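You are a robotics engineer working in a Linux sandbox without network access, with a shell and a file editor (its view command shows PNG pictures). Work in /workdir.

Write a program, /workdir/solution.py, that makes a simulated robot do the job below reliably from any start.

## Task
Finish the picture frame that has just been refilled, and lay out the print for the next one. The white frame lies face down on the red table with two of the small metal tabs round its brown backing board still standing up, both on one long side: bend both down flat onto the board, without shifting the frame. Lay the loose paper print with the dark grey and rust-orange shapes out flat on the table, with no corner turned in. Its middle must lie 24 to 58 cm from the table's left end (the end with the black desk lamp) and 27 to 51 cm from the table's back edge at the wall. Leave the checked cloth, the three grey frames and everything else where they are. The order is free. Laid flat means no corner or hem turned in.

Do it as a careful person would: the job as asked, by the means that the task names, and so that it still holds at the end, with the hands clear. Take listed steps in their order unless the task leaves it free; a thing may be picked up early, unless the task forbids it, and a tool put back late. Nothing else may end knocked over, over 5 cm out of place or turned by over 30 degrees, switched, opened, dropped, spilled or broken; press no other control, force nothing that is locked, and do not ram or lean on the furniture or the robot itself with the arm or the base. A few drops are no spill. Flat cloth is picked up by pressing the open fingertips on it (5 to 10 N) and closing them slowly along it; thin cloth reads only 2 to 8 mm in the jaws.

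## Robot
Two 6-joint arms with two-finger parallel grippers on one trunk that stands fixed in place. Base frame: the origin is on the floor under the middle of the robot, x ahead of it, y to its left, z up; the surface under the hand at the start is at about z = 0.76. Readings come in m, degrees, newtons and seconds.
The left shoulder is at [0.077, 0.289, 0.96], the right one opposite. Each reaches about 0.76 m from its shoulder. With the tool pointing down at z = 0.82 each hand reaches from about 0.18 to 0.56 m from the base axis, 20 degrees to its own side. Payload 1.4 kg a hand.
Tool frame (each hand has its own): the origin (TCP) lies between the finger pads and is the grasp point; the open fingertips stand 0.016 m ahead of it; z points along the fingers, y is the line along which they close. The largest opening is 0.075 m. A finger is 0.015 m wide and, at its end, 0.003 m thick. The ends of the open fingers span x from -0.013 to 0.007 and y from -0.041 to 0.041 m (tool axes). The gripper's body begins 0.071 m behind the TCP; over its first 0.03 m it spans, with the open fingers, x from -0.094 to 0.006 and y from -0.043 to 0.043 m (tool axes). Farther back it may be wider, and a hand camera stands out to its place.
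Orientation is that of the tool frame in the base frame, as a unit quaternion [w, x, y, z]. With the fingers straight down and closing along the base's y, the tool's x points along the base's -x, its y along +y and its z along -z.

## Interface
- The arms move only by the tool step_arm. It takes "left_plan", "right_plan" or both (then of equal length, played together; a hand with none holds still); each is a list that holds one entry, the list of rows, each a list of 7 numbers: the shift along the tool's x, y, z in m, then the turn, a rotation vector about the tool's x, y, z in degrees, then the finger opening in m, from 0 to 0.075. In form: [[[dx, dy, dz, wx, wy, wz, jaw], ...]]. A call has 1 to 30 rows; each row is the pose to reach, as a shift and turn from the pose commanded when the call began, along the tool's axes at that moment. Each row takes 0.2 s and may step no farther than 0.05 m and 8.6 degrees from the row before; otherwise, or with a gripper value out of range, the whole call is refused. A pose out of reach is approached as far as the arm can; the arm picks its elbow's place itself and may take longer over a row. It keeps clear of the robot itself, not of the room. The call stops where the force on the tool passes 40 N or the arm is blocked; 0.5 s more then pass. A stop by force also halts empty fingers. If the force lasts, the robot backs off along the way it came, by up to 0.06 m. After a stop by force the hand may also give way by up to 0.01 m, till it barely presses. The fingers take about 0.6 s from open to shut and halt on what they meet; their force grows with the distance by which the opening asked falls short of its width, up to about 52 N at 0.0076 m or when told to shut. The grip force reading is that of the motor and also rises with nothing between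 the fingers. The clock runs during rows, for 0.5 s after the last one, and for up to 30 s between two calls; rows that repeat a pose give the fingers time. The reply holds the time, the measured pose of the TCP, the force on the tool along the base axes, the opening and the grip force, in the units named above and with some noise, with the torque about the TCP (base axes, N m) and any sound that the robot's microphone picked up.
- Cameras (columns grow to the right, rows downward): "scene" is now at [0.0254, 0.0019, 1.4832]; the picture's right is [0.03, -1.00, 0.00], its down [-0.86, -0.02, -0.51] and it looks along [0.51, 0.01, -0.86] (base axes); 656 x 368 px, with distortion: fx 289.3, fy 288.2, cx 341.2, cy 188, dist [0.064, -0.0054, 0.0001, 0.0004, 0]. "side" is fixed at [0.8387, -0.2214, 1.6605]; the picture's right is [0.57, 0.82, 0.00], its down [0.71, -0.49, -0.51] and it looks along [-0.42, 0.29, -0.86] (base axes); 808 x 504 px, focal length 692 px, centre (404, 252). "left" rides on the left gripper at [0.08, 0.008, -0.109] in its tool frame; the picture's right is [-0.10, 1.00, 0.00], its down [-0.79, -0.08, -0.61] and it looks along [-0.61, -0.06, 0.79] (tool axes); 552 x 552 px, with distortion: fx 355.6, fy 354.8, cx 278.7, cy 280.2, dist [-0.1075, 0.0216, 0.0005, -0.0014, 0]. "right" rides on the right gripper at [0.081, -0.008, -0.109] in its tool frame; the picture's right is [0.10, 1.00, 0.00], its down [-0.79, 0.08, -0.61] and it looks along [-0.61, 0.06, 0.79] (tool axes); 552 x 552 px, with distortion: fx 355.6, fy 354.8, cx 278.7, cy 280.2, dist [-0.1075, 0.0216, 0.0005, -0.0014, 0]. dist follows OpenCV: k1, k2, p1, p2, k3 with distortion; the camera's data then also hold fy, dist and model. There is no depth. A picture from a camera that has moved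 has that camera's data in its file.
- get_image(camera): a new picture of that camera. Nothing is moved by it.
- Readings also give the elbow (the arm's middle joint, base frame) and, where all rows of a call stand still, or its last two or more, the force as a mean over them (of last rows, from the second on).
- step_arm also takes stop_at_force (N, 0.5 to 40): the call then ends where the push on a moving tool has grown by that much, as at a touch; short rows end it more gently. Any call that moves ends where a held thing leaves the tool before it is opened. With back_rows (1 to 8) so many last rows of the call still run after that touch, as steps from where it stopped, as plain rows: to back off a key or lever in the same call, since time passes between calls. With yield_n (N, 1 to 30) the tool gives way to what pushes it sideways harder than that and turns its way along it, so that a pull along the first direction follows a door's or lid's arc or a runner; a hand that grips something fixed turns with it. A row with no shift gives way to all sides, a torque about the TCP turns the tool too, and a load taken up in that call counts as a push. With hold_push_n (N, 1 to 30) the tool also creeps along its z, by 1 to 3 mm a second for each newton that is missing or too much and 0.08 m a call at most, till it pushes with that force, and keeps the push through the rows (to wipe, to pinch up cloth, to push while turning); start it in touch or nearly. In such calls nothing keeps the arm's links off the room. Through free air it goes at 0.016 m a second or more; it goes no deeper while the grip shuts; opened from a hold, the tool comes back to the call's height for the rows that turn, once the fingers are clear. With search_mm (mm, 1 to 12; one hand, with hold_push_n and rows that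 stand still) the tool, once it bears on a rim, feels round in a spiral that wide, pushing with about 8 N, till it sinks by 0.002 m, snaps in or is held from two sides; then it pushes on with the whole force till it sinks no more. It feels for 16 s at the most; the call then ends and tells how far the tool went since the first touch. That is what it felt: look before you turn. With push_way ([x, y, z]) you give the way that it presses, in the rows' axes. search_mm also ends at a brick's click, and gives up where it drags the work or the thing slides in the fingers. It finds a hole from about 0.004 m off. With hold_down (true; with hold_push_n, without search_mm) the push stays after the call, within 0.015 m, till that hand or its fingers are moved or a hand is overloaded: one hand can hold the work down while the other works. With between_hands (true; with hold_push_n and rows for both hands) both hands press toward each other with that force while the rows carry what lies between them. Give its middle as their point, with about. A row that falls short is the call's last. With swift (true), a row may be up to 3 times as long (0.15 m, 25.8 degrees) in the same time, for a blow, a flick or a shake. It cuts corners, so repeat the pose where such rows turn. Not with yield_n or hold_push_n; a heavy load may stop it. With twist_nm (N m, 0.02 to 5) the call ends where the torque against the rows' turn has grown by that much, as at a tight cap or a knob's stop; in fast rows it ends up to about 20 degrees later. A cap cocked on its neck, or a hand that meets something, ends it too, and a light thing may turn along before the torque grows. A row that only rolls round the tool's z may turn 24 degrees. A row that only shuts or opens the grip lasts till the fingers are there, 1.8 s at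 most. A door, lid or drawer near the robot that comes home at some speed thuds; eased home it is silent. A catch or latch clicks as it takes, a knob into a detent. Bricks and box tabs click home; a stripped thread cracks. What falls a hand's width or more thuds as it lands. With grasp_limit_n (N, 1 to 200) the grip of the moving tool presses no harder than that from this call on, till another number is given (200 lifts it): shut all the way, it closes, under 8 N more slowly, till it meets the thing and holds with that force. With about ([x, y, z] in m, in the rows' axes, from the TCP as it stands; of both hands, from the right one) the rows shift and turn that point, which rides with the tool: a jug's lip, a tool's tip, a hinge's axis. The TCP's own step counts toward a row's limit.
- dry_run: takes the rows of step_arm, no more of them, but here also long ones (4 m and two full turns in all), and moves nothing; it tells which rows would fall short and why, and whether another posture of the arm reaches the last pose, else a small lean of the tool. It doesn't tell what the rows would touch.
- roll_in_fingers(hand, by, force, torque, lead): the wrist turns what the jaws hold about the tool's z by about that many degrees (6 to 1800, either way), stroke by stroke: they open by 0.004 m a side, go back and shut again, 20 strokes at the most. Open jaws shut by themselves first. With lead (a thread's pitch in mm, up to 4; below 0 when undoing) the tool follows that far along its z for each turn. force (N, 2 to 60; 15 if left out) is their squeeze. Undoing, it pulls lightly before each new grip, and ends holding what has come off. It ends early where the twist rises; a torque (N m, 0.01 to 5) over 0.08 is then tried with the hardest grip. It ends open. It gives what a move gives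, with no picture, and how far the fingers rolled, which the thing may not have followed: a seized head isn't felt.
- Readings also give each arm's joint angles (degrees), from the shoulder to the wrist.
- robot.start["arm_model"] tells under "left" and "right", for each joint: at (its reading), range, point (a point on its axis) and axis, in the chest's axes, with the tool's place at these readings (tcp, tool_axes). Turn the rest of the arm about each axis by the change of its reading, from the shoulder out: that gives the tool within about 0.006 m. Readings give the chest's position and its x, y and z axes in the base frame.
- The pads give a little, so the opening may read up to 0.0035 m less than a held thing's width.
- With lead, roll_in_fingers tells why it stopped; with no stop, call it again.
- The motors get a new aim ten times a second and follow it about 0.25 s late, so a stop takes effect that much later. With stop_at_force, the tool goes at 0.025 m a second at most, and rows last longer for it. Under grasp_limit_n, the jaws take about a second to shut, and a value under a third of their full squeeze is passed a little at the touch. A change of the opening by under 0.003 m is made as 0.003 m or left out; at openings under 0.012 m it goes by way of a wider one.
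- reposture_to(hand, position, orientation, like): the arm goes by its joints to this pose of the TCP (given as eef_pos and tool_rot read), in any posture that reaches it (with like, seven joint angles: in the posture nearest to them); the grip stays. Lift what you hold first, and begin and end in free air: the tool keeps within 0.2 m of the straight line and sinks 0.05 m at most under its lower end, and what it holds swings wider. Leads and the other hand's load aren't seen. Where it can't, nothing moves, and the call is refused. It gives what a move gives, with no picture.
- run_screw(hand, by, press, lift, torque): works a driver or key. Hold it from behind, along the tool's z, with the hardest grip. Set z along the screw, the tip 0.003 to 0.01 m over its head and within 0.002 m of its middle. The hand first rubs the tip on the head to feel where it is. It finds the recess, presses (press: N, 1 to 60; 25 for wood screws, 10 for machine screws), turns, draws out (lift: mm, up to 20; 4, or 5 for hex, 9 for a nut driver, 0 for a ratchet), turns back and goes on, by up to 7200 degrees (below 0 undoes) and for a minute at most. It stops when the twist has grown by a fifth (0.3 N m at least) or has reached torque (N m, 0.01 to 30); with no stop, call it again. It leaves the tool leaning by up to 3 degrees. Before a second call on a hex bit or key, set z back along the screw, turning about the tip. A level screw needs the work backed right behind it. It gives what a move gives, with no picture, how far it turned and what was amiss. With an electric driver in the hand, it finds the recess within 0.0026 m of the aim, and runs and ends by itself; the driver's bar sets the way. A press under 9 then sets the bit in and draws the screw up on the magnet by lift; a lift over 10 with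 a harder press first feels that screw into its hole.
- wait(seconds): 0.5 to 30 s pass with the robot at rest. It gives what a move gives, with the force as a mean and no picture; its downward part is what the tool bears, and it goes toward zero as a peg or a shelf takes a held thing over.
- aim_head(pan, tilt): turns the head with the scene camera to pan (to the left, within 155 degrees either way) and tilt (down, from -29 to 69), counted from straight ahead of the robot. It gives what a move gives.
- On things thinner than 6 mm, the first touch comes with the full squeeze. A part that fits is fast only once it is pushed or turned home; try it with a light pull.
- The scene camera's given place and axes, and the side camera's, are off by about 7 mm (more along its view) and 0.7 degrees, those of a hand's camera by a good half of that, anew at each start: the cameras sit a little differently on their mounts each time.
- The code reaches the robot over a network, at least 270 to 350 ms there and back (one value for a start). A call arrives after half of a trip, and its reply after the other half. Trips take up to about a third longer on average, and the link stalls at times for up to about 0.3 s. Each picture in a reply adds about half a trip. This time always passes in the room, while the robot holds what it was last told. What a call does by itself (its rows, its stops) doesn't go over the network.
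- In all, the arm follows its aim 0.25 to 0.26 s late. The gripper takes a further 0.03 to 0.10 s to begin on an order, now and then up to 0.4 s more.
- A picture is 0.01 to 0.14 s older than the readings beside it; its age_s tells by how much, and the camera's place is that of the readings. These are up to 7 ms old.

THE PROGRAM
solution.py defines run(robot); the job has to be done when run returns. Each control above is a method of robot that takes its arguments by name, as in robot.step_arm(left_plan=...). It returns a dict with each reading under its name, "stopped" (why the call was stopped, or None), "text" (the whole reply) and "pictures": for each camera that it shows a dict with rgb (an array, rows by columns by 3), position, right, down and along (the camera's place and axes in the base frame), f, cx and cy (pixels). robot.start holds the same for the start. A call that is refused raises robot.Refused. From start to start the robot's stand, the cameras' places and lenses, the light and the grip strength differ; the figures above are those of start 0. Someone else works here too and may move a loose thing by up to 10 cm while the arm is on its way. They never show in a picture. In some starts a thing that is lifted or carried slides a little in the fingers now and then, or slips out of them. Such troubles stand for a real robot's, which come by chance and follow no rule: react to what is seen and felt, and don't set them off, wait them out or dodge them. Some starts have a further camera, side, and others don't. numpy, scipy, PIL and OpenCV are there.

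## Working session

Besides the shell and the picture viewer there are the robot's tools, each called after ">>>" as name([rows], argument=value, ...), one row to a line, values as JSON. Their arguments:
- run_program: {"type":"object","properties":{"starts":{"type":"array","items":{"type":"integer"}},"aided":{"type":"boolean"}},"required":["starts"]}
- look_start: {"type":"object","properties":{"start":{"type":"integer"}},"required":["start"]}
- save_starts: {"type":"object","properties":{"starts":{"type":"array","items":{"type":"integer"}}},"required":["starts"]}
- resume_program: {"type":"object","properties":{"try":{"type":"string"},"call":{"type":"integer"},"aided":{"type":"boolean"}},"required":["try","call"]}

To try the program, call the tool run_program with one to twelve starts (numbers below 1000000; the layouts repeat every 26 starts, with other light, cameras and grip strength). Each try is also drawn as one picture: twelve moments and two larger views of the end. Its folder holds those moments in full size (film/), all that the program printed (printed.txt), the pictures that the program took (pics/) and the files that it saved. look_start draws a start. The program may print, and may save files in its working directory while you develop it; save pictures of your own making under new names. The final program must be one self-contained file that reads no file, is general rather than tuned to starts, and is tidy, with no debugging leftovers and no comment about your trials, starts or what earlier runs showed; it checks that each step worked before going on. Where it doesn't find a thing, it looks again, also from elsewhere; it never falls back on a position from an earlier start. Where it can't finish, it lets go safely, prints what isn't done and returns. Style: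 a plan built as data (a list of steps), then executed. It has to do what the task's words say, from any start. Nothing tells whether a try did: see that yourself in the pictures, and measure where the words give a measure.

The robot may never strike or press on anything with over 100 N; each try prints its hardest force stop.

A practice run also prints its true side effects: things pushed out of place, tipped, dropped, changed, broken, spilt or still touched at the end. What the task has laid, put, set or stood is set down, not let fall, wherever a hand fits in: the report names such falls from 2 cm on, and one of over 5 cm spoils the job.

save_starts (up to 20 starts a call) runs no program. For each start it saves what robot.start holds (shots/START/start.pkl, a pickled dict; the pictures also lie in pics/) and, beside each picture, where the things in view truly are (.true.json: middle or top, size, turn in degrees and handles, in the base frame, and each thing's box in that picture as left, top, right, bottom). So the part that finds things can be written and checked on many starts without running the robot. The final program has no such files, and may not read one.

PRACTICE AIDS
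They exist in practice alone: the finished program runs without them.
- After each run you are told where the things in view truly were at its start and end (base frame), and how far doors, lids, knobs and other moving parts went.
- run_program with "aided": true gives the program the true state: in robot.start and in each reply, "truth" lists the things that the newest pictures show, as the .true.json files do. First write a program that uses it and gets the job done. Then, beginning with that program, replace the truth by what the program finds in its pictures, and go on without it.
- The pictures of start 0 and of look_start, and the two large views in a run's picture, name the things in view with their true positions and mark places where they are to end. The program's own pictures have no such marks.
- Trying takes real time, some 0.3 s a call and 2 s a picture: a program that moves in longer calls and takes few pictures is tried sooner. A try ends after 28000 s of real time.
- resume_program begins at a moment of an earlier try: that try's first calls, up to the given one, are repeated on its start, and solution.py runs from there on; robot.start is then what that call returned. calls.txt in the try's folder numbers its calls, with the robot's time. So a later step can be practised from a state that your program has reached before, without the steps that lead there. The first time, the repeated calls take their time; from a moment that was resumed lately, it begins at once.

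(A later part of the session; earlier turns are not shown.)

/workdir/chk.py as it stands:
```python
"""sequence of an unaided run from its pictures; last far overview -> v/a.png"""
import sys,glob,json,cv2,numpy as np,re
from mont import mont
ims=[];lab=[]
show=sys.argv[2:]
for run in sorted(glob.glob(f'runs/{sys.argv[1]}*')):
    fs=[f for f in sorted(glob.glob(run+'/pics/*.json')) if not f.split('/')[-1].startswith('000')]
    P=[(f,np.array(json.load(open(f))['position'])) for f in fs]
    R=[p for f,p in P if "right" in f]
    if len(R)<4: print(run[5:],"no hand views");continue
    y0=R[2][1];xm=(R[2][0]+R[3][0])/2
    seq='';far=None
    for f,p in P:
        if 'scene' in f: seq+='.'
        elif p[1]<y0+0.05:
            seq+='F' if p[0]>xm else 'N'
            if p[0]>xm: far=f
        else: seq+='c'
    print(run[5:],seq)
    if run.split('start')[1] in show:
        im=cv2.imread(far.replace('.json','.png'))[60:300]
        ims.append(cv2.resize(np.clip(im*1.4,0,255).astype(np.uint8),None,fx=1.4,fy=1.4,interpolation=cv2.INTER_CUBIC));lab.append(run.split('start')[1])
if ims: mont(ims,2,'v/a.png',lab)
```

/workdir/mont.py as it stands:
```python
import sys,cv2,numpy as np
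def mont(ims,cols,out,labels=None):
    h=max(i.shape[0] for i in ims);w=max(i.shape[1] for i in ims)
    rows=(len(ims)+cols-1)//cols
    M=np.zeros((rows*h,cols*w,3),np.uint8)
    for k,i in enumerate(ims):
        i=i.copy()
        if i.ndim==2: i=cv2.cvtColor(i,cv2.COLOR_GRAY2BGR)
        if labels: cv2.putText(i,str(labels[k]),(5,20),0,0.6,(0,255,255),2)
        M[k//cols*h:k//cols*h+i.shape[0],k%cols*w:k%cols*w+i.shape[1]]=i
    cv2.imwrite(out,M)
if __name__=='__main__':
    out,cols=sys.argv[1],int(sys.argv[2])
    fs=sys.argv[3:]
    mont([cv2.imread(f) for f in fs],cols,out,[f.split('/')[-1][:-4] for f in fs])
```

>>> run_program(starts=[600113,612347,633908,651272,678455,702619,729034,754781,790566,823190,867243,945828])

```text
start 600113: the program ran to its end; ended at 153 s after 105 calls; force stops 0; side effects: none; picture: runs/048_start600113/film.png
truly, at the start (base frame, m): rust abstract print middle [0.611, -0.031, 0.761], its own corners [[0.467, 0.081, 0.761], [0.457, -0.129, 0.761], [0.754, -0.142, 0.761], [0.764, 0.068, 0.761]], 100% lying open; near left table part top [0.515, 0.27, 0.76], turned -90.0 degrees; white frame lower left tab middle [0.275, -0.284, 0.779], turned to 90.0 degrees (shut 0.0, open 92.0); white frame backing board middle [0.35, -0.39, 0.77], turned -90.0 degrees; white frame pane middle [0.35, -0.39, 0.768], turned -90.0 degrees; white picture frame middle [0.35, -0.39, 0.768], turned -90.0 degrees; white frame bottom tab middle [0.206, -0.39, 0.772], turned to -0.0 degrees (shut 0.0, open 92.0); checked cloth middle [0.499, -0.182, 0.766], its own corners [[0.564, -0.228, 0.765], [0.581, -0.256, 0.763], [0.586, -0.25, 0.761], [0.502, -0.171, 0.77]], 26% lying open; white frame hanger ring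 middle [0.467, -0.39, 0.773], turned to -0.0 degrees (shut 0.0, open 165.0); white frame top tab middle [0.494, -0.435, 0.772], turned to -0.0 degrees (shut 0.0, open 92.0); white frame upper right tab middle [0.425, -0.49, 0.772], turned to -0.0 degrees (shut 0.0, open 92.0)
truly, at the end (base frame, m): rust abstract print middle [0.55, 0.255, 0.76], its own corners [[0.399, 0.357, 0.76], [0.404, 0.147, 0.76], [0.701, 0.154, 0.76], [0.696, 0.364, 0.761]], 100% lying open; near left table part top [0.515, 0.27, 0.76], turned -90.0 degrees; white frame upper left tab middle [0.426, -0.288, 0.772], turned to -0.0 degrees (shut 0.0, open 92.0); white frame lower left tab middle [0.276, -0.289, 0.772], turned to -0.0 degrees (shut 0.0, open 92.0); white frame lower right tab middle [0.276, -0.489, 0.772], turned to -0.0 degrees (shut 0.0, open 92.0); white frame bottom tab middle [0.206, -0.389, 0.772], turned to -0.0 degrees (shut 0.0, open 92.0); white frame backing board middle [0.351, -0.389, 0.77], turned -90.0 degrees; white frame pane middle [0.351, -0.389, 0.768], turned -90.0 degrees; white picture frame middle [0.351, -0.389, 0.768], turned -90.0 degrees; white frame upper right tab middle [0.426, -0.489, 0.772], turned to -0.0 degrees (shut 0.0, open 92.0); white frame hanger ring middle [0.468, -0.389, 0.773], turned to -0.0 degrees (shut 0.0, open 165.0); spray bottle middle [0.43, 0.6, 0.895], turned -80.0 degrees; white frame top tab middle [0.495, -0.434, 0.772], turned to -0.0 degrees (shut 0.0, open 92.0); dry-wipe marker middle [0.476, 0.496, 0.769], turned -108.0 degrees; marker cap middle [0.525, 0.48, 0.769], turned -108.0 degrees; tumbler middle [0.58, 0.51, 0.806], turned -90.0 degrees
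truly, parts that move: white frame lower left tab turns from 0 (shut) to 92 (open) degrees: 90 at the start, -0 to 90.1 on the way, -0 at the end; white frame bottom tab turns from 0 (shut) to 92 (open) degrees: -0 at the start, -0 to -0 on the way, -0 at the end; white frame hanger ring turns from 0 (shut) to 165 (open) degrees: -0 at the start, -0 to -0 on the way, -0 at the end; white frame top tab turns from 0 (shut) to 92 (open) degrees: -0 at the start, -0 to -0 on the way, -0 at the end; white frame upper right tab turns from 0 (shut) to 92 (open) degrees: -0 at the start, -0 to -0 on the way, -0 at the end; spray bottle trigger turns from 0 (shut) to 20 (open) degrees: -0 at the start, -0 to -0 on the way, -0 at the end; white frame lower right tab turns from 0 (shut) to 92 (open) degrees: -0 at the start, -0 to -0 on the way, -0 at the end; white frame upper left tab turns from 0 (shut) to 92 (open) degrees: 90 at the start, -0 to 90 on the way, -0 at the end
Done.

start 612347: the program ran to its end; ended at 157 s after 112 calls; force stops 0; side effects: none; picture: runs/048_start612347/film.png
truly, at the start (base frame, m): rust abstract print middle [0.661, -0.031, 0.761], its own corners [[0.517, 0.081, 0.761], [0.507, -0.129, 0.761], [0.804, -0.142, 0.761], [0.814, 0.068, 0.761]], 100% lying open; near left table part top [0.565, 0.27, 0.76], turned -90.0 degrees; white frame lower left tab middle [0.325, -0.284, 0.779], turned to 90.0 degrees (shut 0.0, open 92.0); white frame bottom tab middle [0.256, -0.39, 0.772], turned to -0.0 degrees (shut 0.0, open 92.0); white frame backing board middle [0.4, -0.39, 0.77], turned -90.0 degrees; white frame pane middle [0.4, -0.39, 0.768], turned -90.0 degrees; white picture frame middle [0.4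, -0.39, 0.768], turned -90.0 degrees; white frame lower right tab middle [0.325, -0.49, 0.772], turned to -0.0 degrees (shut 0.0, open 92.0); checked cloth middle [0.549, -0.182, 0.766], its own corners [[0.614, -0.228, 0.765], [0.631, -0.256, 0.763], [0.636, -0.25, 0.761], [0.552, -0.171, 0.77]], 26% lying open; right table drawer middle [0.397, -0.233, 0.671], slid to 0.0 (shut 0.0, open 0.34); white frame upper right tab middle [0.475, -0.49, 0.772], turned to -0.0 degrees (shut 0.0, open 92.0)
truly, at the end (base frame, m): rust abstract print middle [0.591, 0.24, 0.76], its own corners [[0.445, 0.348, 0.76], [0.441, 0.138, 0.76], [0.737, 0.132, 0.76], [0.742, 0.342, 0.761]], 100% lying open; near left table part top [0.565, 0.27, 0.76], turned -90.0 degrees; white frame upper left tab middle [0.476, -0.29, 0.772], turned to -0.0 degrees (shut 0.0, open 92.0); white frame lower left tab middle [0.326, -0.29, 0.772], turned to -0.0 degrees (shut 0.0, open 92.0); white frame bottom tab middle [0.257, -0.391, 0.772], turned to -0.0 degrees (shut 0.0, open 92.0); white frame lower right tab middle [0.326, -0.491, 0.772], turned to -0.0 degrees (shut 0.0, open 92.0); white frame backing board middle [0.401, -0.39, 0.77], turned -90.0 degrees; white frame pane middle [0.401, -0.39, 0.768], turned -90.0 degrees; white picture frame middle [0.401, -0.391, 0.768], turned -90.0 degrees; spray bottle middle [0.48, 0.6, 0.895], turned -80.0 degrees; dry-wipe marker middle [0.526, 0.496, 0.769], turned -108.0 degrees; right table drawer middle [0.397, -0.233, 0.671], slid to 0.0 (shut 0.0, open 0.34); marker cap middle [0.575, 0.48, 0.769], turned -108.0 degrees
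truly, parts that move: white frame lower left tab turns from 0 (shut) to 92 (open) degrees: 90 at the start, -0 to 90.1 on the way, -0 at the end; white frame bottom tab turns from 0 (shut) to 92 (open) degrees: -0 at the start, -0 to -0 on the way, -0 at the end; white frame lower right tab turns from 0 (shut) to 92 (open) degrees: -0 at the start, -0 to -0 on the way, -0 at the end; right table drawer slides from 0 (shut) to 340 (open) mm: 0 at the start, 0 to 0 on the way, 0 at the end; white frame upper right tab turns from 0 (shut) to 92 (open) degrees: -0 at the start, -0 to -0 on the way, -0 at the end; spray bottle trigger turns from 0 (shut) to 20 (open) degrees: -0 at the start, -0 to -0 on the way, -0 at the end; white frame top tab turns from 0 (shut) to 92 (open) degrees: -0 at the start, -0 to -0 on the way, -0 at the end; white frame hanger ring turns from 0 (shut) to 165 (open) degrees: -0 at the start, -0 to -0 on the way, -0 at the end
Done.

start 633908: the program ran to its end; ended at 151 s after 112 calls; force stops 0; side effects: none; picture: runs/048_start633908/film.png
truly, at the start (base frame, m): rust abstract print middle [0.661, -0.031, 0.761], its own corners [[0.517, 0.081, 0.761], [0.507, -0.129, 0.761], [0.804, -0.142, 0.761], [0.814, 0.068, 0.761]], 100% lying open; near left table part top [0.565, 0.27, 0.76], turned -90.0 degrees; white frame bottom tab middle [0.256, -0.39, 0.772], turned to -0.0 degrees (shut 0.0, open 92.0); white frame backing board middle [0.4, -0.39, 0.77], turned -90.0 degrees; white frame pane middle [0.4, -0.39, 0.768], turned -90.0 degrees; white picture frame middle [0.4, -0.39, 0.768], turned -90.0 degrees; white frame lower right tab middle [0.325, -0.49, 0.772], turned to -0.0 degrees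 (shut 0.0, open 92.0); checked cloth middle [0.549, -0.182, 0.766], its own corners [[0.614, -0.228, 0.765], [0.631, -0.256, 0.763], [0.636, -0.25, 0.761], [0.552, -0.171, 0.77]], 26% lying open; right table drawer middle [0.397, -0.233, 0.671], slid to 0.0 (shut 0.0, open 0.34); white frame upper right tab middle [0.475, -0.49, 0.772], turned to -0.0 degrees (shut 0.0, open 92.0)
truly, at the end (base frame, m): rust abstract print middle [0.572, 0.22, 0.76], its own corners [[0.451, 0.356, 0.76], [0.404, 0.152, 0.76], [0.693, 0.084, 0.76], [0.741, 0.289, 0.761]], 100% lying open; near left table part top [0.565, 0.27, 0.76], turned -90.0 degrees; white frame upper left tab middle [0.476, -0.289, 0.772], turned to -0.0 degrees (shut 0.0, open 92.0); white frame lower left tab middle [0.326, -0.29, 0.772], turned to -0.0 degrees (shut 0.0, open 92.0); white frame bottom tab middle [0.257, -0.39, 0.772], turned to -0.0 degrees (shut 0.0, open 92.0); white frame lower right tab middle [0.326, -0.49, 0.772], turned to -0.0 degrees (shut 0.0, open 92.0); white frame backing board middle [0.401, -0.389, 0.77], turned -90.0 degrees; white frame pane middle [0.401, -0.389, 0.768], turned -90.0 degrees; white picture frame middle [0.401, -0.39, 0.768], turned -90.0 degrees; white frame upper right tab middle [0.476, -0.49, 0.772], turned to -0.0 degrees (shut 0.0, open 92.0); spray bottle middle [0.48, 0.6, 0.895], turned -80.0 degrees; left table drawer middle [0.397, 0.34, 0.671], slid to 0.0 (shut 0.0, open 0.34); dry-wipe marker middle [0.526, 0.496, 0.769], turned -108.0 degrees; right table drawer middle [0.397, -0.233, 0.671], slid to 0.0 (shut 0.0, open 0.34); marker cap middle [0.575, 0.48, 0.769], turned -108.0 degrees
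truly, parts that move: white frame bottom tab turns from 0 (shut) to 92 (open) degrees: -0 at the start, -0 to -0 on the way, -0 at the end; white frame lower right tab turns from 0 (shut) to 92 (open) degrees: -0 at the start, -0 to -0 on the way, -0 at the end; right table drawer slides from 0 (shut) to 340 (open) mm: 0 at the start, 0 to 0 on the way, 0 at the end; white frame upper right tab turns from 0 (shut) to 92 (open) degrees: -0 at the start, -0 to -0 on the way, -0 at the end; left table drawer slides from 0 (shut) to 340 (open) mm: 0 at the start, 0 to 0 on the way, 0 at the end; white frame lower left tab turns from 0 (shut) to 92 (open) degrees: 90 at the start, -0 to 90 on the way, -0 at the end; white frame top tab turns from 0 (shut) to 92 (open) degrees: -0 at the start, -0 to -0 on the way, -0 at the end; white frame hanger ring turns from 0 (shut) to 165 (open) degrees: -0 at the start, -0 to -0 on the way, -0 at the end
Done.

start 651272: the program ran to its end; ended at 139 s after 99 calls; force stops 0; side effects: none; picture: runs/048_start651272/film.png
truly, at the start (base frame, m): rust abstract print middle [0.661, -0.031, 0.761], its own corners [[0.517, 0.081, 0.761], [0.507, -0.129, 0.761], [0.804, -0.142, 0.761], [0.814, 0.068, 0.761]], 100% lying open; near left table part top [0.565, 0.27, 0.76], turned -90.0 degrees; white frame upper left tab middle [0.475, -0.284, 0.779], turned to 90.0 degrees (shut 0.0, open 92.0); white frame bottom tab middle [0.256, -0.39, 0.772], turned to -0.0 degrees (shut 0.0, open 92.0); white frame backing board middle [0.4, -0.39, 0.77], turned -90.0 degrees; white frame pane middle [0.4, -0.39, 0.768], turned -90.0 degrees; white picture frame middle [0.4, -0.39, 0.768], turned -90.0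 degrees; white frame lower right tab middle [0.325, -0.49, 0.772], turned to -0.0 degrees (shut 0.0, open 92.0); right table drawer middle [0.397, -0.233, 0.671], slid to 0.0 (shut 0.0, open 0.34); checked cloth middle [0.549, -0.182, 0.766], its own corners [[0.614, -0.228, 0.765], [0.631, -0.256, 0.763], [0.636, -0.25, 0.761], [0.552, -0.171, 0.77]], 26% lying open; white frame upper right tab middle [0.475, -0.49, 0.772], turned to -0.0 degrees (shut 0.0, open 92.0)
truly, at the end (base frame, m): rust abstract print middle [0.575, 0.213, 0.76], its own corners [[0.437, 0.332, 0.76], [0.417, 0.123, 0.76], [0.713, 0.094, 0.76], [0.733, 0.303, 0.761]], 100% lying open; near left table part top [0.565, 0.27, 0.76], turned -90.0 degrees; white frame upper left tab middle [0.474, -0.289, 0.772], turned to -0.0 degrees (shut 0.0, open 92.0); white frame lower left tab middle [0.324, -0.288, 0.772], turned to -0.0 degrees (shut 0.0, open 92.0); white frame bottom tab middle [0.254, -0.389, 0.772], turned to -0.0 degrees (shut 0.0, open 92.0); white frame lower right tab middle [0.323, -0.489, 0.772], turned to -0.0 degrees (shut 0.0, open 92.0); white frame backing board middle [0.398, -0.389, 0.77], turned -90.0 degrees; white picture frame middle [0.398, -0.389, 0.768], turned -90.0 degrees; white frame upper right tab middle [0.473, -0.489, 0.772], turned to -0.0 degrees (shut 0.0, open 92.0); spray bottle middle [0.48, 0.6, 0.895], turned -80.0 degrees; left table drawer middle [0.397, 0.34, 0.671], slid to 0.0 (shut 0.0, open 0.34); dry-wipe marker middle [0.526, 0.496, 0.769], turned -108.0 degrees; marker cap middle [0.575, 0.48, 0.769], turned -108.0 degrees; right table drawer middle [0.397, -0.233, 0.671], slid to 0.0 (shut 0.0, open 0.34)
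truly, parts that move: white frame upper left tab turns from 0 (shut) to 92 (open) degrees: 90 at the start, -0 to 90 on the way, -0 at the end; white frame bottom tab turns from 0 (shut) to 92 (open) degrees: -0 at the start, -0 to -0 on the way, -0 at the end; white frame lower right tab turns from 0 (shut) to 92 (open) degrees: -0 at the start, -0 to -0 on the way, -0 at the end; right table drawer slides from 0 (shut) to 340 (open) mm: 0 at the start, 0 to 0 on the way, 0 at the end; white frame upper right tab turns from 0 (shut) to 92 (open) degrees: -0 at the start, -0 to -0 on the way, -0 at the end; spray bottle trigger turns from 0 (shut) to 20 (open) degrees: -0 at the start, -0 to -0 on the way, -0 at the end; left table drawer slides from 0 (shut) to 340 (open) mm: 0 at the start, 0 to 0 on the way, 0 at the end; white frame lower left tab turns from 0 (shut) to 92 (open) degrees: 90 at the start, -0 to 90 on the way, -0 at the end
Done.

start 678455: the program ran to its end; ended at 199 s after 139 calls; force stops 0; side effects: none; picture: runs/048_start678455/film.png
truly, at the start (base frame, m): rust abstract print middle [0.661, -0.031, 0.761], its own corners [[0.517, 0.081, 0.761], [0.507, -0.129, 0.761], [0.804, -0.142, 0.761], [0.814, 0.068, 0.761]], 100% lying open; near left table part top [0.565, 0.27, 0.76], turned -90.0 degrees; white frame bottom tab middle [0.256, -0.39, 0.772], turned to -0.0 degrees (shut 0.0, open 92.0); white frame backing board middle [0.4, -0.39, 0.77], turned -90.0 degrees; white frame pane middle [0.4, -0.39, 0.768], turned -90.0 degrees; white picture frame middle [0.4, -0.39, 0.768], turned -90.0 degrees; white frame lower right tab middle [0.325, -0.49, 0.772], turned to -0.0 degrees (shut 0.0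, open 92.0); right table drawer middle [0.397, -0.233, 0.671], slid to 0.0 (shut 0.0, open 0.34); white frame hanger ring middle [0.517, -0.39, 0.773], turned to -0.0 degrees (shut 0.0, open 165.0); checked cloth middle [0.549, -0.182, 0.766], its own corners [[0.614, -0.228, 0.765], [0.631, -0.256, 0.763], [0.636, -0.25, 0.761], [0.552, -0.171, 0.77]], 26% lying open; white frame upper right tab middle [0.475, -0.49, 0.772], turned to -0.0 degrees (shut 0.0, open 92.0)
truly, at the end (base frame, m): rust abstract print middle [0.578, 0.219, 0.76], its own corners [[0.435, 0.331, 0.76], [0.425, 0.121, 0.76], [0.722, 0.107, 0.76], [0.731, 0.317, 0.761]], 100% lying open; near left table part top [0.565, 0.27, 0.76], turned -90.0 degrees; white frame upper left tab middle [0.475, -0.29, 0.772], turned to -0.0 degrees (shut 0.0, open 92.0); white frame lower left tab middle [0.325, -0.289, 0.772], turned to -0.0 degrees (shut 0.0, open 92.0); white frame bottom tab middle [0.254, -0.389, 0.772], turned to -0.0 degrees (shut 0.0, open 92.0); white frame lower right tab middle [0.323, -0.49, 0.772], turned to -0.0 degrees (shut 0.0, open 92.0); white frame backing board middle [0.399, -0.39, 0.77], turned -90.0 degrees; white frame pane middle [0.399, -0.39, 0.768], turned -90.0 degrees; white picture frame middle [0.399, -0.39, 0.768], turned -90.0 degrees; spray bottle middle [0.48, 0.6, 0.895], turned -80.0 degrees; white frame hanger ring middle [0.516, -0.391, 0.773], turned to -0.0 degrees (shut 0.0, open 165.0); dry-wipe marker middle [0.526, 0.496, 0.769], turned -108.0 degrees; marker cap middle [0.575, 0.48, 0.769], turned -108.0 degrees; right table drawer middle [0.397, -0.233, 0.671], slid to 0.0 (shut 0.0, open 0.34)
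truly, parts that move: white frame bottom tab turns from 0 (shut) to 92 (open) degrees: -0 at the start, -0 to -0 on the way, -0 at the end; white frame lower right tab turns from 0 (shut) to 92 (open) degrees: -0 at the start, -0 to -0 on the way, -0 at the end; right table drawer slides from 0 (shut) to 340 (open) mm: 0 at the start, 0 to 0 on the way, 0 at the end; white frame hanger ring turns from 0 (shut) to 165 (open) degrees: -0 at the start, -0 to -0 on the way, -0 at the end; white frame upper right tab turns from 0 (shut) to 92 (open) degrees: -0 at the start, -0 to -0 on the way, -0 at the end; spray bottle trigger turns from 0 (shut) to 20 (open) degrees: -0 at the start, -0 to -0 on the way, -0 at the end; white frame lower left tab turns from 0 (shut) to 92 (open) degrees: 90 at the start, -0 to 90 on the way, -0 at the end; white frame top tab turns from 0 (shut) to 92 (open) degrees: -0 at the start, -0 to -0 on the way, -0 at the end
Done.

start 702619: the program ran to its end; ended at 144 s after 105 calls; force stops 0; side effects: none; picture: runs/048_start702619/film.png
truly, at the start (base frame, m): rust abstract print middle [0.661, -0.031, 0.761], its own corners [[0.517, 0.081, 0.761], [0.507, -0.129, 0.761], [0.804, -0.142, 0.761], [0.814, 0.068, 0.761]], 100% lying open; near left table part top [0.565, 0.27, 0.76], turned -90.0 degrees; white frame bottom tab middle [0.256, -0.39, 0.772], turned to -0.0 degrees (shut 0.0, open 92.0); white frame backing board middle [0.4, -0.39, 0.77], turned -90.0 degrees; white frame pane middle [0.4, -0.39, 0.768], turned -90.0 degrees; white picture frame middle [0.4, -0.39, 0.768], turned -90.0 degrees; right table drawer middle [0.397, -0.233, 0.671], slid to 0.0 (shut 0.0, open 0.34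); checked cloth middle [0.549, -0.182, 0.766], its own corners [[0.614, -0.228, 0.765], [0.631, -0.256, 0.763], [0.636, -0.25, 0.761], [0.552, -0.171, 0.77]], 26% lying open; white frame hanger ring middle [0.517, -0.39, 0.773], turned to -0.0 degrees (shut 0.0, open 165.0); white frame lower right tab middle [0.325, -0.49, 0.772], turned to -0.0 degrees (shut 0.0, open 92.0); white frame upper right tab middle [0.475, -0.49, 0.772], turned to -0.0 degrees (shut 0.0, open 92.0)
truly, at the end (base frame, m): rust abstract print middle [0.584, 0.228, 0.76], its own corners [[0.441, 0.34, 0.76], [0.431, 0.13, 0.76], [0.727, 0.116, 0.76], [0.737, 0.326, 0.761]], 100% lying open; near left table part top [0.565, 0.27, 0.76], turned -90.0 degrees; white frame upper left tab middle [0.476, -0.289, 0.772], turned to -0.0 degrees (shut 0.0, open 92.0); white frame lower left tab middle [0.326, -0.29, 0.772], turned to -0.0 degrees (shut 0.0, open 92.0); white frame bottom tab middle [0.257, -0.39, 0.772], turned to -0.0 degrees (shut 0.0, open 92.0); white frame lower right tab middle [0.327, -0.491, 0.772], turned to -0.0 degrees (shut 0.0, open 92.0); white frame backing board middle [0.401, -0.39, 0.77], turned -90.0 degrees; white frame pane middle [0.401, -0.39, 0.768], turned -90.0 degrees; white picture frame middle [0.401, -0.39, 0.768], turned -90.0 degrees; white frame upper right tab middle [0.477, -0.49, 0.772], turned to -0.0 degrees (shut 0.0, open 92.0); spray bottle middle [0.48, 0.6, 0.895], turned -80.0 degrees; white frame hanger ring middle [0.518, -0.389, 0.773], turned to -0.0 degrees (shut 0.0, open 165.0); dry-wipe marker middle [0.526, 0.496, 0.769], turned -108.0 degrees; marker cap middle [0.575, 0.48, 0.769], turned -108.0 degrees; right table drawer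 middle [0.397, -0.233, 0.671], slid to 0.0 (shut 0.0, open 0.34)
truly, parts that move: white frame bottom tab turns from 0 (shut) to 92 (open) degrees: -0 at the start, -0 to -0 on the way, -0 at the end; right table drawer slides from 0 (shut) to 340 (open) mm: 0 at the start, 0 to 0 on the way, 0 at the end; white frame hanger ring turns from 0 (shut) to 165 (open) degrees: -0 at the start, -0 to -0 on the way, -0 at the end; white frame lower right tab turns from 0 (shut) to 92 (open) degrees: -0 at the start, -0 to -0 on the way, -0 at the end; white frame upper right tab turns from 0 (shut) to 92 (open) degrees: -0 at the start, -0 to -0 on the way, -0 at the end; spray bottle trigger turns from 0 (shut) to 20 (open) degrees: -0 at the start, -0 to -0 on the way, -0 at the end; white frame lower left tab turns from 0 (shut) to 92 (open) degrees: 90 at the start, -0 to 90 on the way, -0 at the end; white frame top tab turns from 0 (shut) to 92 (open) degrees: -0 at the start, -0 to -0 on the way, -0 at the end
Done.

start 729034: the program ran to its end; ended at 149 s after 109 calls; force stops 0; side effects: none; picture: runs/048_start729034/film.png
truly, at the start (base frame, m): rust abstract print middle [0.661, -0.031, 0.761], its own corners [[0.517, 0.081, 0.761], [0.507, -0.129, 0.761], [0.804, -0.142, 0.761], [0.814, 0.068, 0.761]], 100% lying open; near left table part top [0.565, 0.27, 0.76], turned -90.0 degrees; white frame upper left tab middle [0.475, -0.284, 0.779], turned to 90.0 degrees (shut 0.0, open 92.0); white frame bottom tab middle [0.256, -0.39, 0.772], turned to -0.0 degrees (shut 0.0, open 92.0); white frame backing board middle [0.4, -0.39, 0.77], turned -90.0 degrees; white frame pane middle [0.4, -0.39, 0.768], turned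 -90.0 degrees; white picture frame middle [0.4, -0.39, 0.768], turned -90.0 degrees; checked cloth middle [0.549, -0.182, 0.766], its own corners [[0.614, -0.228, 0.765], [0.631, -0.256, 0.763], [0.636, -0.25, 0.761], [0.552, -0.171, 0.77]], 26% lying open; right table drawer middle [0.397, -0.233, 0.671], slid to 0.0 (shut 0.0, open 0.34); white frame top tab middle [0.544, -0.435, 0.772], turned to -0.0 degrees (shut 0.0, open 92.0); white frame upper right tab middle [0.475, -0.49, 0.772], turned to -0.0 degrees (shut 0.0, open 92.0); left table drawer middle [0.397, 0.34, 0.671], slid to 0.0 (shut 0.0, open 0.34)
truly, at the end (base frame, m): rust abstract print middle [0.589, 0.225, 0.76], its own corners [[0.441, 0.331, 0.76], [0.439, 0.121, 0.76], [0.736, 0.118, 0.76], [0.738, 0.328, 0.761]], 100% lying open; near left table part top [0.565, 0.27, 0.76], turned -90.0 degrees; white frame upper left tab middle [0.475, -0.288, 0.772], turned to -0.0 degrees (shut 0.0, open 92.0); white frame lower left tab middle [0.325, -0.289, 0.772], turned to -0.0 degrees (shut 0.0, open 92.0); white frame bottom tab middle [0.257, -0.39, 0.772], turned to -0.0 degrees (shut 0.0, open 92.0); white frame lower right tab middle [0.327, -0.49, 0.772], turned to -0.0 degrees (shut 0.0, open 92.0); white frame backing board middle [0.4, -0.389, 0.77], turned -89.0 degrees; white picture frame middle [0.401, -0.389, 0.768], turned -90.0 degrees; white frame upper right tab middle [0.477, -0.489, 0.772], turned to -0.0 degrees (shut 0.0, open 92.0); spray bottle middle [0.48, 0.6, 0.895], turned -80.0 degrees; left table drawer middle [0.397, 0.34, 0.671], slid to 0.0 (shut 0.0, open 0.34); dry-wipe marker middle [0.526, 0.496, 0.769], turned -108.0 degrees; marker cap middle [0.575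, 0.48, 0.769], turned -108.0 degrees; right table drawer middle [0.397, -0.233, 0.671], slid to 0.0 (shut 0.0, open 0.34)
truly, parts that move: white frame upper left tab turns from 0 (shut) to 92 (open) degrees: 90 at the start, -0 to 90 on the way, -0 at the end; white frame bottom tab turns from 0 (shut) to 92 (open) degrees: -0 at the start, -0 to -0 on the way, -0 at the end; right table drawer slides from 0 (shut) to 340 (open) mm: 0 at the start, 0 to 0 on the way, 0 at the end; white frame top tab turns from 0 (shut) to 92 (open) degrees: -0 at the start, -0 to -0 on the way, -0 at the end; white frame upper right tab turns from 0 (shut) to 92 (open) degrees: -0 at the start, -0 to -0 on the way, -0 at the end; left table drawer slides from 0 (shut) to 340 (open) mm: 0 at the start, 0 to 0 on the way, 0 at the end; spray bottle trigger turns from 0 (shut) to 20 (open) degrees: -0 at the start, -0 to -0 on the way, -0 at the end; white frame lower left tab turns from 0 (shut) to 92 (open) degrees: 90 at the start, -0 to 90 on the way, -0 at the end
Done.

start 754781: the program ran to its end; ended at 150 s after 110 calls; force stops 0; side effects: none; picture: runs/048_start754781/film.png
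truly, at the start (base frame, m): rust abstract print middle [0.611, -0.031, 0.761], its own corners [[0.467, 0.081, 0.761], [0.457, -0.129, 0.761], [0.754, -0.142, 0.761], [0.764, 0.068, 0.761]], 100% lying open; near left table part top [0.515, 0.27, 0.76], turned -90.0 degrees; white frame upper left tab middle [0.425, -0.284, 0.779], turned to 90.0 degrees (shut 0.0, open 92.0); white frame backing board middle [0.35, -0.39, 0.77], turned -90.0 degrees; white frame pane middle [0.35, -0.39, 0.768], turned -90.0 degrees; white picture frame middle [0.35, -0.39, 0.768], turned -90.0 degrees; white frame hanger ring middle [0.467, -0.39, 0.773], turned to -0.0 degrees (shut 0.0, open 165.0); checked cloth middle [0.499, -0.182, 0.766], its own corners [[0.564, -0.228, 0.765], [0.581, -0.256, 0.763], [0.586, -0.25, 0.761], [0.502, -0.171, 0.77]], 26% lying open; white frame bottom tab middle [0.206, -0.39, 0.772], turned to -0.0 degrees (shut 0.0, open 92.0); white frame top tab middle [0.494, -0.435, 0.772], turned to -0.0 degrees (shut 0.0, open 92.0); white frame upper right tab middle [0.425, -0.49, 0.772], turned to -0.0 degrees (shut 0.0, open 92.0)
truly, at the end (base frame, m): rust abstract print middle [0.536, 0.22, 0.76], its own corners [[0.389, 0.327, 0.76], [0.386, 0.117, 0.76], [0.683, 0.114, 0.76], [0.685, 0.324, 0.761]], 100% lying open; near left table part top [0.515, 0.27, 0.76], turned -90.0 degrees; white frame upper left tab middle [0.425, -0.289, 0.772], turned to -0.0 degrees (shut 0.0, open 92.0); white frame lower left tab middle [0.275, -0.29, 0.772], turned to -0.0 degrees (shut 0.0, open 92.0); white frame lower right tab middle [0.275, -0.49, 0.772], turned to -0.0 degrees (shut 0.0, open 92.0); white frame bottom tab middle [0.206,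 -0.39, 0.772], turned to -0.0 degrees (shut 0.0, open 92.0); white frame backing board middle [0.35, -0.389, 0.77], turned -90.0 degrees; white frame pane middle [0.35, -0.39, 0.768], turned -90.0 degrees; white picture frame middle [0.35, -0.39, 0.768], turned -90.0 degrees; white frame upper right tab middle [0.425, -0.49, 0.772], turned to -0.0 degrees (shut 0.0, open 92.0); spray bottle middle [0.43, 0.6, 0.895], turned -80.0 degrees; dry-wipe marker middle [0.476, 0.496, 0.769], turned -108.0 degrees; marker cap middle [0.525, 0.48, 0.769], turned -108.0 degrees; tumbler middle [0.58, 0.51, 0.806], turned -90.0 degrees; checked cloth middle [0.499, -0.182, 0.766], its own corners [[0.564, -0.228, 0.765], [0.581, -0.256, 0.763], [0.586, -0.25, 0.761], [0.502, -0.171, 0.77]], 26% lying open
truly, parts that move: white frame upper left tab turns from 0 (shut) to 92 (open) degrees: 90 at the start, -0 to 90 on the way, -0 at the end; white frame hanger ring turns from 0 (shut) to 165 (open) degrees: -0 at the start, -0 to -0 on the way, -0 at the end; white frame bottom tab turns from 0 (shut) to 92 (open) degrees: -0 at the start, -0 to -0 on the way, -0 at the end; white frame top tab turns from 0 (shut) to 92 (open) degrees: -0 at the start, -0 to -0 on the way, -0 at the end; white frame upper right tab turns from 0 (shut) to 92 (open) degrees: -0 at the start, -0 to -0 on the way, -0 at the end; spray bottle trigger turns from 0 (shut) to 20 (open) degrees: -0 at the start, -0 to -0 on the way, -0 at the end; white frame lower left tab turns from 0 (shut) to 92 (open) degrees: 90 at the start, -0 to 90 on the way, -0 at the end; white frame lower right tab turns from 0 (shut) to 92 (open) degrees: -0 at the start, -0 to -0 on the way, -0 at the end
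Done.

start 790566: the program ran to its end; ended at 131 s after 99 calls; force stops 0; side effects: none; picture: runs/048_start790566/film.png
truly, at the start (base frame, m): rust abstract print middle [0.611, -0.031, 0.761], its own corners [[0.467, 0.081, 0.761], [0.457, -0.129, 0.761], [0.754, -0.142, 0.761], [0.764, 0.068, 0.761]], 100% lying open; near left table part top [0.515, 0.27, 0.76], turned -90.0 degrees; white frame upper left tab middle [0.425, -0.284, 0.779], turned to 90.0 degrees (shut 0.0, open 92.0); white frame backing board middle [0.35, -0.39, 0.77], turned -90.0 degrees; white frame pane middle [0.35, -0.39, 0.768], turned -90.0 degrees; white picture frame middle [0.35, -0.39, 0.768], turned -90.0 degrees; white frame bottom tab middle [0.206, -0.39, 0.772], turned to -0.0 degrees (shut 0.0, open 92.0); white frame lower right tab middle [0.275, -0.49, 0.772], turned to -0.0 degrees (shut 0.0, open 92.0); checked cloth middle [0.499, -0.182, 0.766], its own corners [[0.564, -0.228, 0.765], [0.581, -0.256, 0.763], [0.586, -0.25, 0.761], [0.502, -0.171, 0.77]], 26% lying open; white frame upper right tab middle [0.425, -0.49, 0.772], turned to -0.0 degrees (shut 0.0, open 92.0)
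truly, at the end (base frame, m): rust abstract print middle [0.524, 0.216, 0.76], its own corners [[0.394, 0.343, 0.76], [0.36, 0.136, 0.76], [0.653, 0.088, 0.76], [0.687, 0.296, 0.761]], 100% lying open; near left table part top [0.515, 0.27, 0.76], turned -90.0 degrees; white frame upper left tab middle [0.425, -0.289, 0.772], turned to -0.0 degrees (shut 0.0, open 92.0); white frame lower left tab middle [0.275, -0.29, 0.772], turned to -0.0 degrees (shut 0.0, open 92.0); white frame lower right tab middle [0.276, -0.491, 0.772], turned to -0.0 degrees (shut 0.0, open 92.0); white frame bottom tab middle [0.206, -0.391, 0.772], turned to -0.0 degrees (shut 0.0, open 92.0); white frame backing board middle [0.35, -0.39, 0.77], turned -90.0 degrees; white frame pane middle [0.35, -0.39, 0.768], turned -90.0 degrees; white picture frame middle [0.35, -0.39, 0.768], turned -90.0 degrees; white frame upper right tab middle [0.426, -0.49, 0.772], turned to -0.0 degrees (shut 0.0, open 92.0); spray bottle middle [0.43, 0.6, 0.895], turned -80.0 degrees; dry-wipe marker middle [0.476, 0.496, 0.769], turned -108.0 degrees; marker cap middle [0.525, 0.48, 0.769], turned -108.0 degrees; tumbler middle [0.58, 0.51, 0.806], turned -90.0 degrees; checked cloth middle [0.499, -0.182, 0.766], its own corners [[0.564, -0.228, 0.765], [0.581, -0.256, 0.763], [0.586, -0.25, 0.761], [0.502, -0.171, 0.77]], 26% lying open
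truly, parts that move: white frame upper left tab turns from 0 (shut) to 92 (open) degrees: 90 at the start, -0 to 90 on the way, -0 at the end; white frame bottom tab turns from 0 (shut) to 92 (open) degrees: -0 at the start, -0 to -0 on the way, -0 at the end; white frame lower right tab turns from 0 (shut) to 92 (open) degrees: -0 at the start, -0 to -0 on the way, -0 at the end; white frame upper right tab turns from 0 (shut) to 92 (open) degrees: -0 at the start, -0 to -0 on the way, -0 at the end; spray bottle trigger turns from 0 (shut) to 20 (open) degrees: -0 at the start, -0 to -0 on the way, -0 at the end; white frame lower left tab turns from 0 (shut) to 92 (open) degrees: 90 at the start, -0 to 90.1 on the way, -0 at the end; white frame top tab turns from 0 (shut) to 92 (open) degrees: -0 at the start, -0 to -0 on the way, -0 at the end; white frame hanger ring turns from 0 (shut) to 165 (open) degrees: -0 at the start, -0 to -0 on the way, -0 at the end
Done.

start 823190: the program ran to its end; ended at 171 s after 117 calls; force stops 0; side effects: none; picture: runs/048_start823190/film.png
truly, at the start (base frame, m): rust abstract print middle [0.611, -0.031, 0.761], its own corners [[0.467, 0.081, 0.761], [0.457, -0.129, 0.761], [0.754, -0.142, 0.761], [0.764, 0.068, 0.761]], 100% lying open; near left table part top [0.515, 0.27, 0.76], turned -90.0 degrees; white frame upper left tab middle [0.425, -0.284, 0.779], turned to 90.0 degrees (shut 0.0, open 92.0); white frame backing board middle [0.35, -0.39, 0.77], turned -90.0 degrees; white frame pane middle [0.35, -0.39, 0.768], turned -90.0 degrees; white picture frame middle [0.35, -0.39, 0.768], turned -90.0 degrees; white frame bottom tab middle [0.206, -0.39, 0.772], turned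 to -0.0 degrees (shut 0.0, open 92.0); white frame hanger ring middle [0.467, -0.39, 0.773], turned to -0.0 degrees (shut 0.0, open 165.0); white frame lower right tab middle [0.275, -0.49, 0.772], turned to -0.0 degrees (shut 0.0, open 92.0); checked cloth middle [0.499, -0.182, 0.766], its own corners [[0.564, -0.228, 0.765], [0.581, -0.256, 0.763], [0.586, -0.25, 0.761], [0.502, -0.171, 0.77]], 26% lying open; white frame upper right tab middle [0.425, -0.49, 0.772], turned to -0.0 degrees (shut 0.0, open 92.0); white frame top tab middle [0.494, -0.435, 0.772], turned to -0.0 degrees (shut 0.0, open 92.0)
truly, at the end (base frame, m): rust abstract print middle [0.533, 0.232, 0.76], its own corners [[0.39, 0.344, 0.76], [0.38, 0.134, 0.76], [0.676, 0.12, 0.76], [0.687, 0.329, 0.761]], 100% lying open; near left table part top [0.515, 0.27, 0.76], turned -90.0 degrees; white frame upper left tab middle [0.425, -0.289, 0.772], turned to -0.0 degrees (shut 0.0, open 92.0); white frame lower left tab middle [0.275, -0.289, 0.772], turned to -0.0 degrees (shut 0.0, open 92.0); white frame lower right tab middle [0.274, -0.49, 0.772], turned to -0.0 degrees (shut 0.0, open 92.0); white frame bottom tab middle [0.205, -0.389, 0.772], turned to -0.0 degrees (shut 0.0, open 92.0); white frame backing board middle [0.349, -0.39, 0.77], turned -90.0 degrees; white frame pane middle [0.35, -0.39, 0.768], turned -90.0 degrees; white picture frame middle [0.349, -0.389, 0.768], turned -90.0 degrees; white frame upper right tab middle [0.424, -0.49, 0.772], turned to -0.0 degrees (shut 0.0, open 92.0); white frame hanger ring middle [0.466, -0.39, 0.773], turned to -0.0 degrees (shut 0.0, open 165.0); spray bottle middle [0.43, 0.6, 0.895], turned -80.0 degrees; dry-wipe marker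 middle [0.476, 0.496, 0.769], turned -108.0 degrees; marker cap middle [0.525, 0.48, 0.769], turned -108.0 degrees; tumbler middle [0.58, 0.51, 0.806], turned -90.0 degrees; checked cloth middle [0.499, -0.182, 0.766], its own corners [[0.564, -0.228, 0.765], [0.581, -0.256, 0.763], [0.586, -0.25, 0.761], [0.502, -0.171, 0.77]], 26% lying open
truly, parts that move: white frame upper left tab turns from 0 (shut) to 92 (open) degrees: 90 at the start, -0 to 90 on the way, -0 at the end; white frame bottom tab turns from 0 (shut) to 92 (open) degrees: -0 at the start, -0 to -0 on the way, -0 at the end; white frame hanger ring turns from 0 (shut) to 165 (open) degrees: -0 at the start, -0 to -0 on the way, -0 at the end; white frame lower right tab turns from 0 (shut) to 92 (open) degrees: -0 at the start, -0 to -0 on the way, -0 at the end; white frame upper right tab turns from 0 (shut) to 92 (open) degrees: -0 at the start, -0 to -0 on the way, -0 at the end; white frame top tab turns from 0 (shut) to 92 (open) degrees: -0 at the start, -0 to -0 on the way, -0 at the end; spray bottle trigger turns from 0 (shut) to 20 (open) degrees: -0 at the start, -0 to -0 on the way, -0 at the end; white frame lower left tab turns from 0 (shut) to 92 (open) degrees: 90 at the start, -0 to 90 on the way, -0 at the end
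Done.

start 867243: the program ran to its end; ended at 141 s after 102 calls; force stops 0; side effects: none; picture: runs/048_start867243/film.png
truly, at the start (base frame, m): rust abstract print middle [0.611, -0.031, 0.761], its own corners [[0.467, 0.081, 0.761], [0.457, -0.129, 0.761], [0.754, -0.142, 0.761], [0.764, 0.068, 0.761]], 100% lying open; near left table part top [0.515, 0.27, 0.76], turned -90.0 degrees; white frame upper left tab middle [0.425, -0.284, 0.779], turned to 90.0 degrees (shut 0.0, open 92.0); white frame backing board middle [0.35, -0.39, 0.77], turned -90.0 degrees; white frame pane middle [0.35, -0.39, 0.768], turned -90.0 degrees; white picture frame middle [0.35, -0.39, 0.768], turned -90.0 degrees; white frame bottom tab middle [0.206, -0.39, 0.772], turned to -0.0 degrees (shut 0.0, open 92.0); white frame lower right tab middle [0.275, -0.49, 0.772], turned to -0.0 degrees (shut 0.0, open 92.0); white frame upper right tab middle [0.425, -0.49, 0.772], turned to -0.0 degrees (shut 0.0, open 92.0); checked cloth middle [0.499, -0.182, 0.766], its own corners [[0.564, -0.228, 0.765], [0.581, -0.256, 0.763], [0.586, -0.25, 0.761], [0.502, -0.171, 0.77]], 26% lying open
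truly, at the end (base frame, m): rust abstract print middle [0.538, 0.231, 0.76], its own corners [[0.388, 0.334, 0.76], [0.391, 0.124, 0.76], [0.688, 0.129, 0.76], [0.685, 0.339, 0.761]], 100% lying open; near left table part top [0.515, 0.27, 0.76], turned -90.0 degrees; white frame upper left tab middle [0.424, -0.289, 0.772], turned to -0.0 degrees (shut 0.0, open 92.0); white frame lower left tab middle [0.274, -0.289, 0.772], turned to -0.0 degrees (shut 0.0, open 92.0); white frame lower right tab middle [0.274, -0.49, 0.772], turned to -0.0 degrees (shut 0.0, open 92.0); white frame bottom tab middle [0.205, -0.389, 0.772], turned to -0.0 degrees (shut 0.0, open 92.0); white frame backing board middle [0.349, -0.39, 0.77], turned -90.0 degrees; white frame pane middle [0.349, -0.39, 0.768], turned -90.0 degrees; white picture frame middle [0.349, -0.389, 0.768], turned -90.0 degrees; white frame upper right tab middle [0.424, -0.49, 0.772], turned to -0.0 degrees (shut 0.0, open 92.0); spray bottle middle [0.43, 0.6, 0.895], turned -80.0 degrees; dry-wipe marker middle [0.476, 0.496, 0.769], turned -108.0 degrees; marker cap middle [0.525, 0.48, 0.769], turned -108.0 degrees; tumbler middle [0.58, 0.51, 0.806], turned -90.0 degrees; checked cloth middle [0.499, -0.182, 0.766], its own corners [[0.564, -0.228, 0.765], [0.581, -0.256, 0.763], [0.586, -0.25, 0.761], [0.502, -0.171, 0.77]], 26% lying open
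truly, parts that move: white frame upper left tab turns from 0 (shut) to 92 (open) degrees: 90 at the start, -0 to 90 on the way, -0 at the end; white frame bottom tab turns from 0 (shut) to 92 (open) degrees: -0 at the start, -0 to -0 on the way, -0 at the end; white frame lower right tab turns from 0 (shut) to 92 (open) degrees: -0 at the start, -0 to -0 on the way, -0 at the end; white frame upper right tab turns from 0 (shut) to 92 (open) degrees: -0 at the start, -0 to -0 on the way, -0 at the end; spray bottle trigger turns from 0 (shut) to 20 (open) degrees: -0 at the start, -0 to -0 on the way, -0 at the end; white frame lower left tab turns from 0 (shut) to 92 (open) degrees: 90 at the start, -0 to 90.1 on the way, -0 at the end; white frame top tab turns from 0 (shut) to 92 (open) degrees: -0 at the start, -0 to -0 on the way, -0 at the end; white frame hanger ring turns from 0 (shut) to 165 (open) degrees: -0 at the start, -0 to -0 on the way, -0 at the end
Done.

start 945828: the program ran to its end; ended at 164 s after 119 calls; force stops 0; side effects: none; picture: runs/048_start945828/film.png
truly, at the start (base frame, m): rust abstract print middle [0.711, 0.019, 0.761], its own corners [[0.567, 0.131, 0.761], [0.557, -0.079, 0.761], [0.854, -0.092, 0.761], [0.864, 0.118, 0.761]], 100% lying open; near left table part top [0.615, 0.32, 0.76], turned -90.0 degrees; white frame lower left tab middle [0.375, -0.234, 0.779], turned to 90.0 degrees (shut 0.0, open 92.0); white frame bottom tab middle [0.306, -0.34, 0.772], turned to -0.0 degrees (shut 0.0, open 92.0); white frame backing board middle [0.45, -0.34, 0.77], turned -90.0 degrees; white picture frame middle [0.45, -0.34, 0.768], turned -90.0 degrees; white frame lower right tab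 middle [0.375, -0.44, 0.772], turned to -0.0 degrees (shut 0.0, open 92.0); right table drawer middle [0.447, -0.183, 0.671], slid to 0.0 (shut 0.0, open 0.34); checked cloth middle [0.599, -0.132, 0.766], its own corners [[0.664, -0.178, 0.765], [0.681, -0.206, 0.763], [0.686, -0.2, 0.761], [0.602, -0.121, 0.77]], 26% lying open; white frame upper right tab middle [0.525, -0.44, 0.772], turned to -0.0 degrees (shut 0.0, open 92.0)
truly, at the end (base frame, m): rust abstract print middle [0.644, 0.289, 0.76], its own corners [[0.492, 0.389, 0.76], [0.499, 0.179, 0.76], [0.796, 0.188, 0.76], [0.789, 0.398, 0.761]], 100% lying open; near left table part top [0.615, 0.32, 0.76], turned -90.0 degrees; white frame upper left tab middle [0.525, -0.238, 0.772], turned to -0.0 degrees (shut 0.0, open 92.0); white frame lower left tab middle [0.375, -0.239, 0.772], turned to -0.0 degrees (shut 0.0, open 92.0); white frame bottom tab middle [0.306, -0.339, 0.772], turned to -0.0 degrees (shut 0.0, open 92.0); white frame backing board middle [0.45, -0.339, 0.77], turned -90.0 degrees; white picture frame middle [0.451, -0.339, 0.768], turned -90.0 degrees; left table drawer middle [0.447, 0.39, 0.671], slid to 0.0 (shut 0.0, open 0.34); spray bottle middle [0.53, 0.65, 0.895], turned -80.0 degrees; dry-wipe marker middle [0.576, 0.546, 0.769], turned -108.0 degrees
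truly, parts that move: white frame lower left tab turns from 0 (shut) to 92 (open) degrees: 90 at the start, -0 to 90 on the way, -0 at the end; white frame bottom tab turns from 0 (shut) to 92 (open) degrees: -0 at the start, -0 to -0 on the way, -0 at the end; white frame lower right tab turns from 0 (shut) to 92 (open) degrees: -0 at the start, -0 to -0 on the way, -0 at the end; right table drawer slides from 0 (shut) to 340 (open) mm: 0 at the start, 0 to 0 on the way, 0 at the end; white frame upper right tab turns from 0 (shut) to 92 (open) degrees: -0 at the start, -0 to -0 on the way, -0 at the end; left table drawer slides from 0 (shut) to 340 (open) mm: 0 at the start, 0 to 0 on the way, 0 at the end; spray bottle trigger turns from 0 (shut) to 20 (open) degrees: -0 at the start, -0 to -0 on the way, -0 at the end; white frame top tab turns from 0 (shut) to 92 (open) degrees: -0 at the start, -0 to -0 on the way, -0 at the end
Done.
```

```bash
cd /workdir; python chk.py 048; cmp solution.py runs/048_start945828/solution.py && echo "same file"; tail -42 solution.py
```

```text
048_start600113 ..NNFNFccc........FccFNccccc........NccN.....
048_start612347 ..NNFNFcccc........FcccFNccccc........NcccN.....
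048_start633908 ..NNFNFccc........FcccFNccccc........NccccN.....
048_start651272 ..NNFNFcccc......FccFNccc........NccN.....
048_start678455 ..NNFNFccc........FccccFcccFccccFcccFNccc......NccccN.....
048_start702619 ..NNFNFcccc........FccFNccccc.......NccN.....
048_start729034 ..NNFNFcccc........FcccFNccccc........NccN.....
048_start754781 ..NNFNFccccc........FccFNccccc........NccN.....
048_start790566 ..NNFNFccc........FcccFNccc......NccN.....
048_start823190 ..NNFNFccc........FcccFNccccc......NcccccNccN.....
048_start867243 ..NNFNFccc......FcccccFNccc......NccccN.....
048_start945828 ..NNFNFccc........FcccFcccFNccc........NccccN.....
same file
        arm.press(4, rest=2, along=np.r_[travel, 0])
        arm.rise()


# Each step has a check, the action that brings it about (if any), their arguments,
# and the number of times that the action may be tried.
PLAN = [
    Step("find the two standing tabs", Job.tabs_are_found, Job.find_tabs, (), 4),
    Step("tip the far tab over", Job.tab_leans, Job.tip_tab, (0,), 4),
    Step("press the far tab flat", Job.tab_is_flat, Job.press_tab, (0,), 7),
    Step("tip the near tab over", Job.tab_leans, Job.tip_tab, (1,), 4),
    Step("press the near tab flat", Job.tab_is_flat, Job.press_tab, (1,), 7),
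    Step("see that the frame has kept its place", Job.frame_is_in_place, None, (), 0),
    Step("slide the print to its place", Job.print_is_placed, Job.slide_print, (), 6),
    Step("see that the print lies flat", Job.print_is_flat, None, (), 0),
    Step("take the hands clear", Job.hands_are_clear, Job.clear_hands, (), 2),
]


def carry_out(job, step):
    """Act until the step's check holds or its attempts are used up."""
    attempts, setbacks = 0, []
    while len(setbacks) < MOST_SETBACKS:
        try:
            if step.is_done(job, *step.arguments):
                return True
            if attempts == step.attempts:
                return False
            step.action(job, *step.arguments, attempts)
            attempts += 1
        except (Setback, ValueError, job.robot.Refused) as reason:
            if str(reason) not in setbacks:
                print(f"{step.name}: {reason}")
            setbacks.append(str(reason))
            job.forget_places()
    return False


def run(robot):
    job = Job(robot)
    undone = [step.name for step in PLAN if not carry_out(job, step)]
    print("Not done: " + "; ".join(undone) if undone else "Done.")
```

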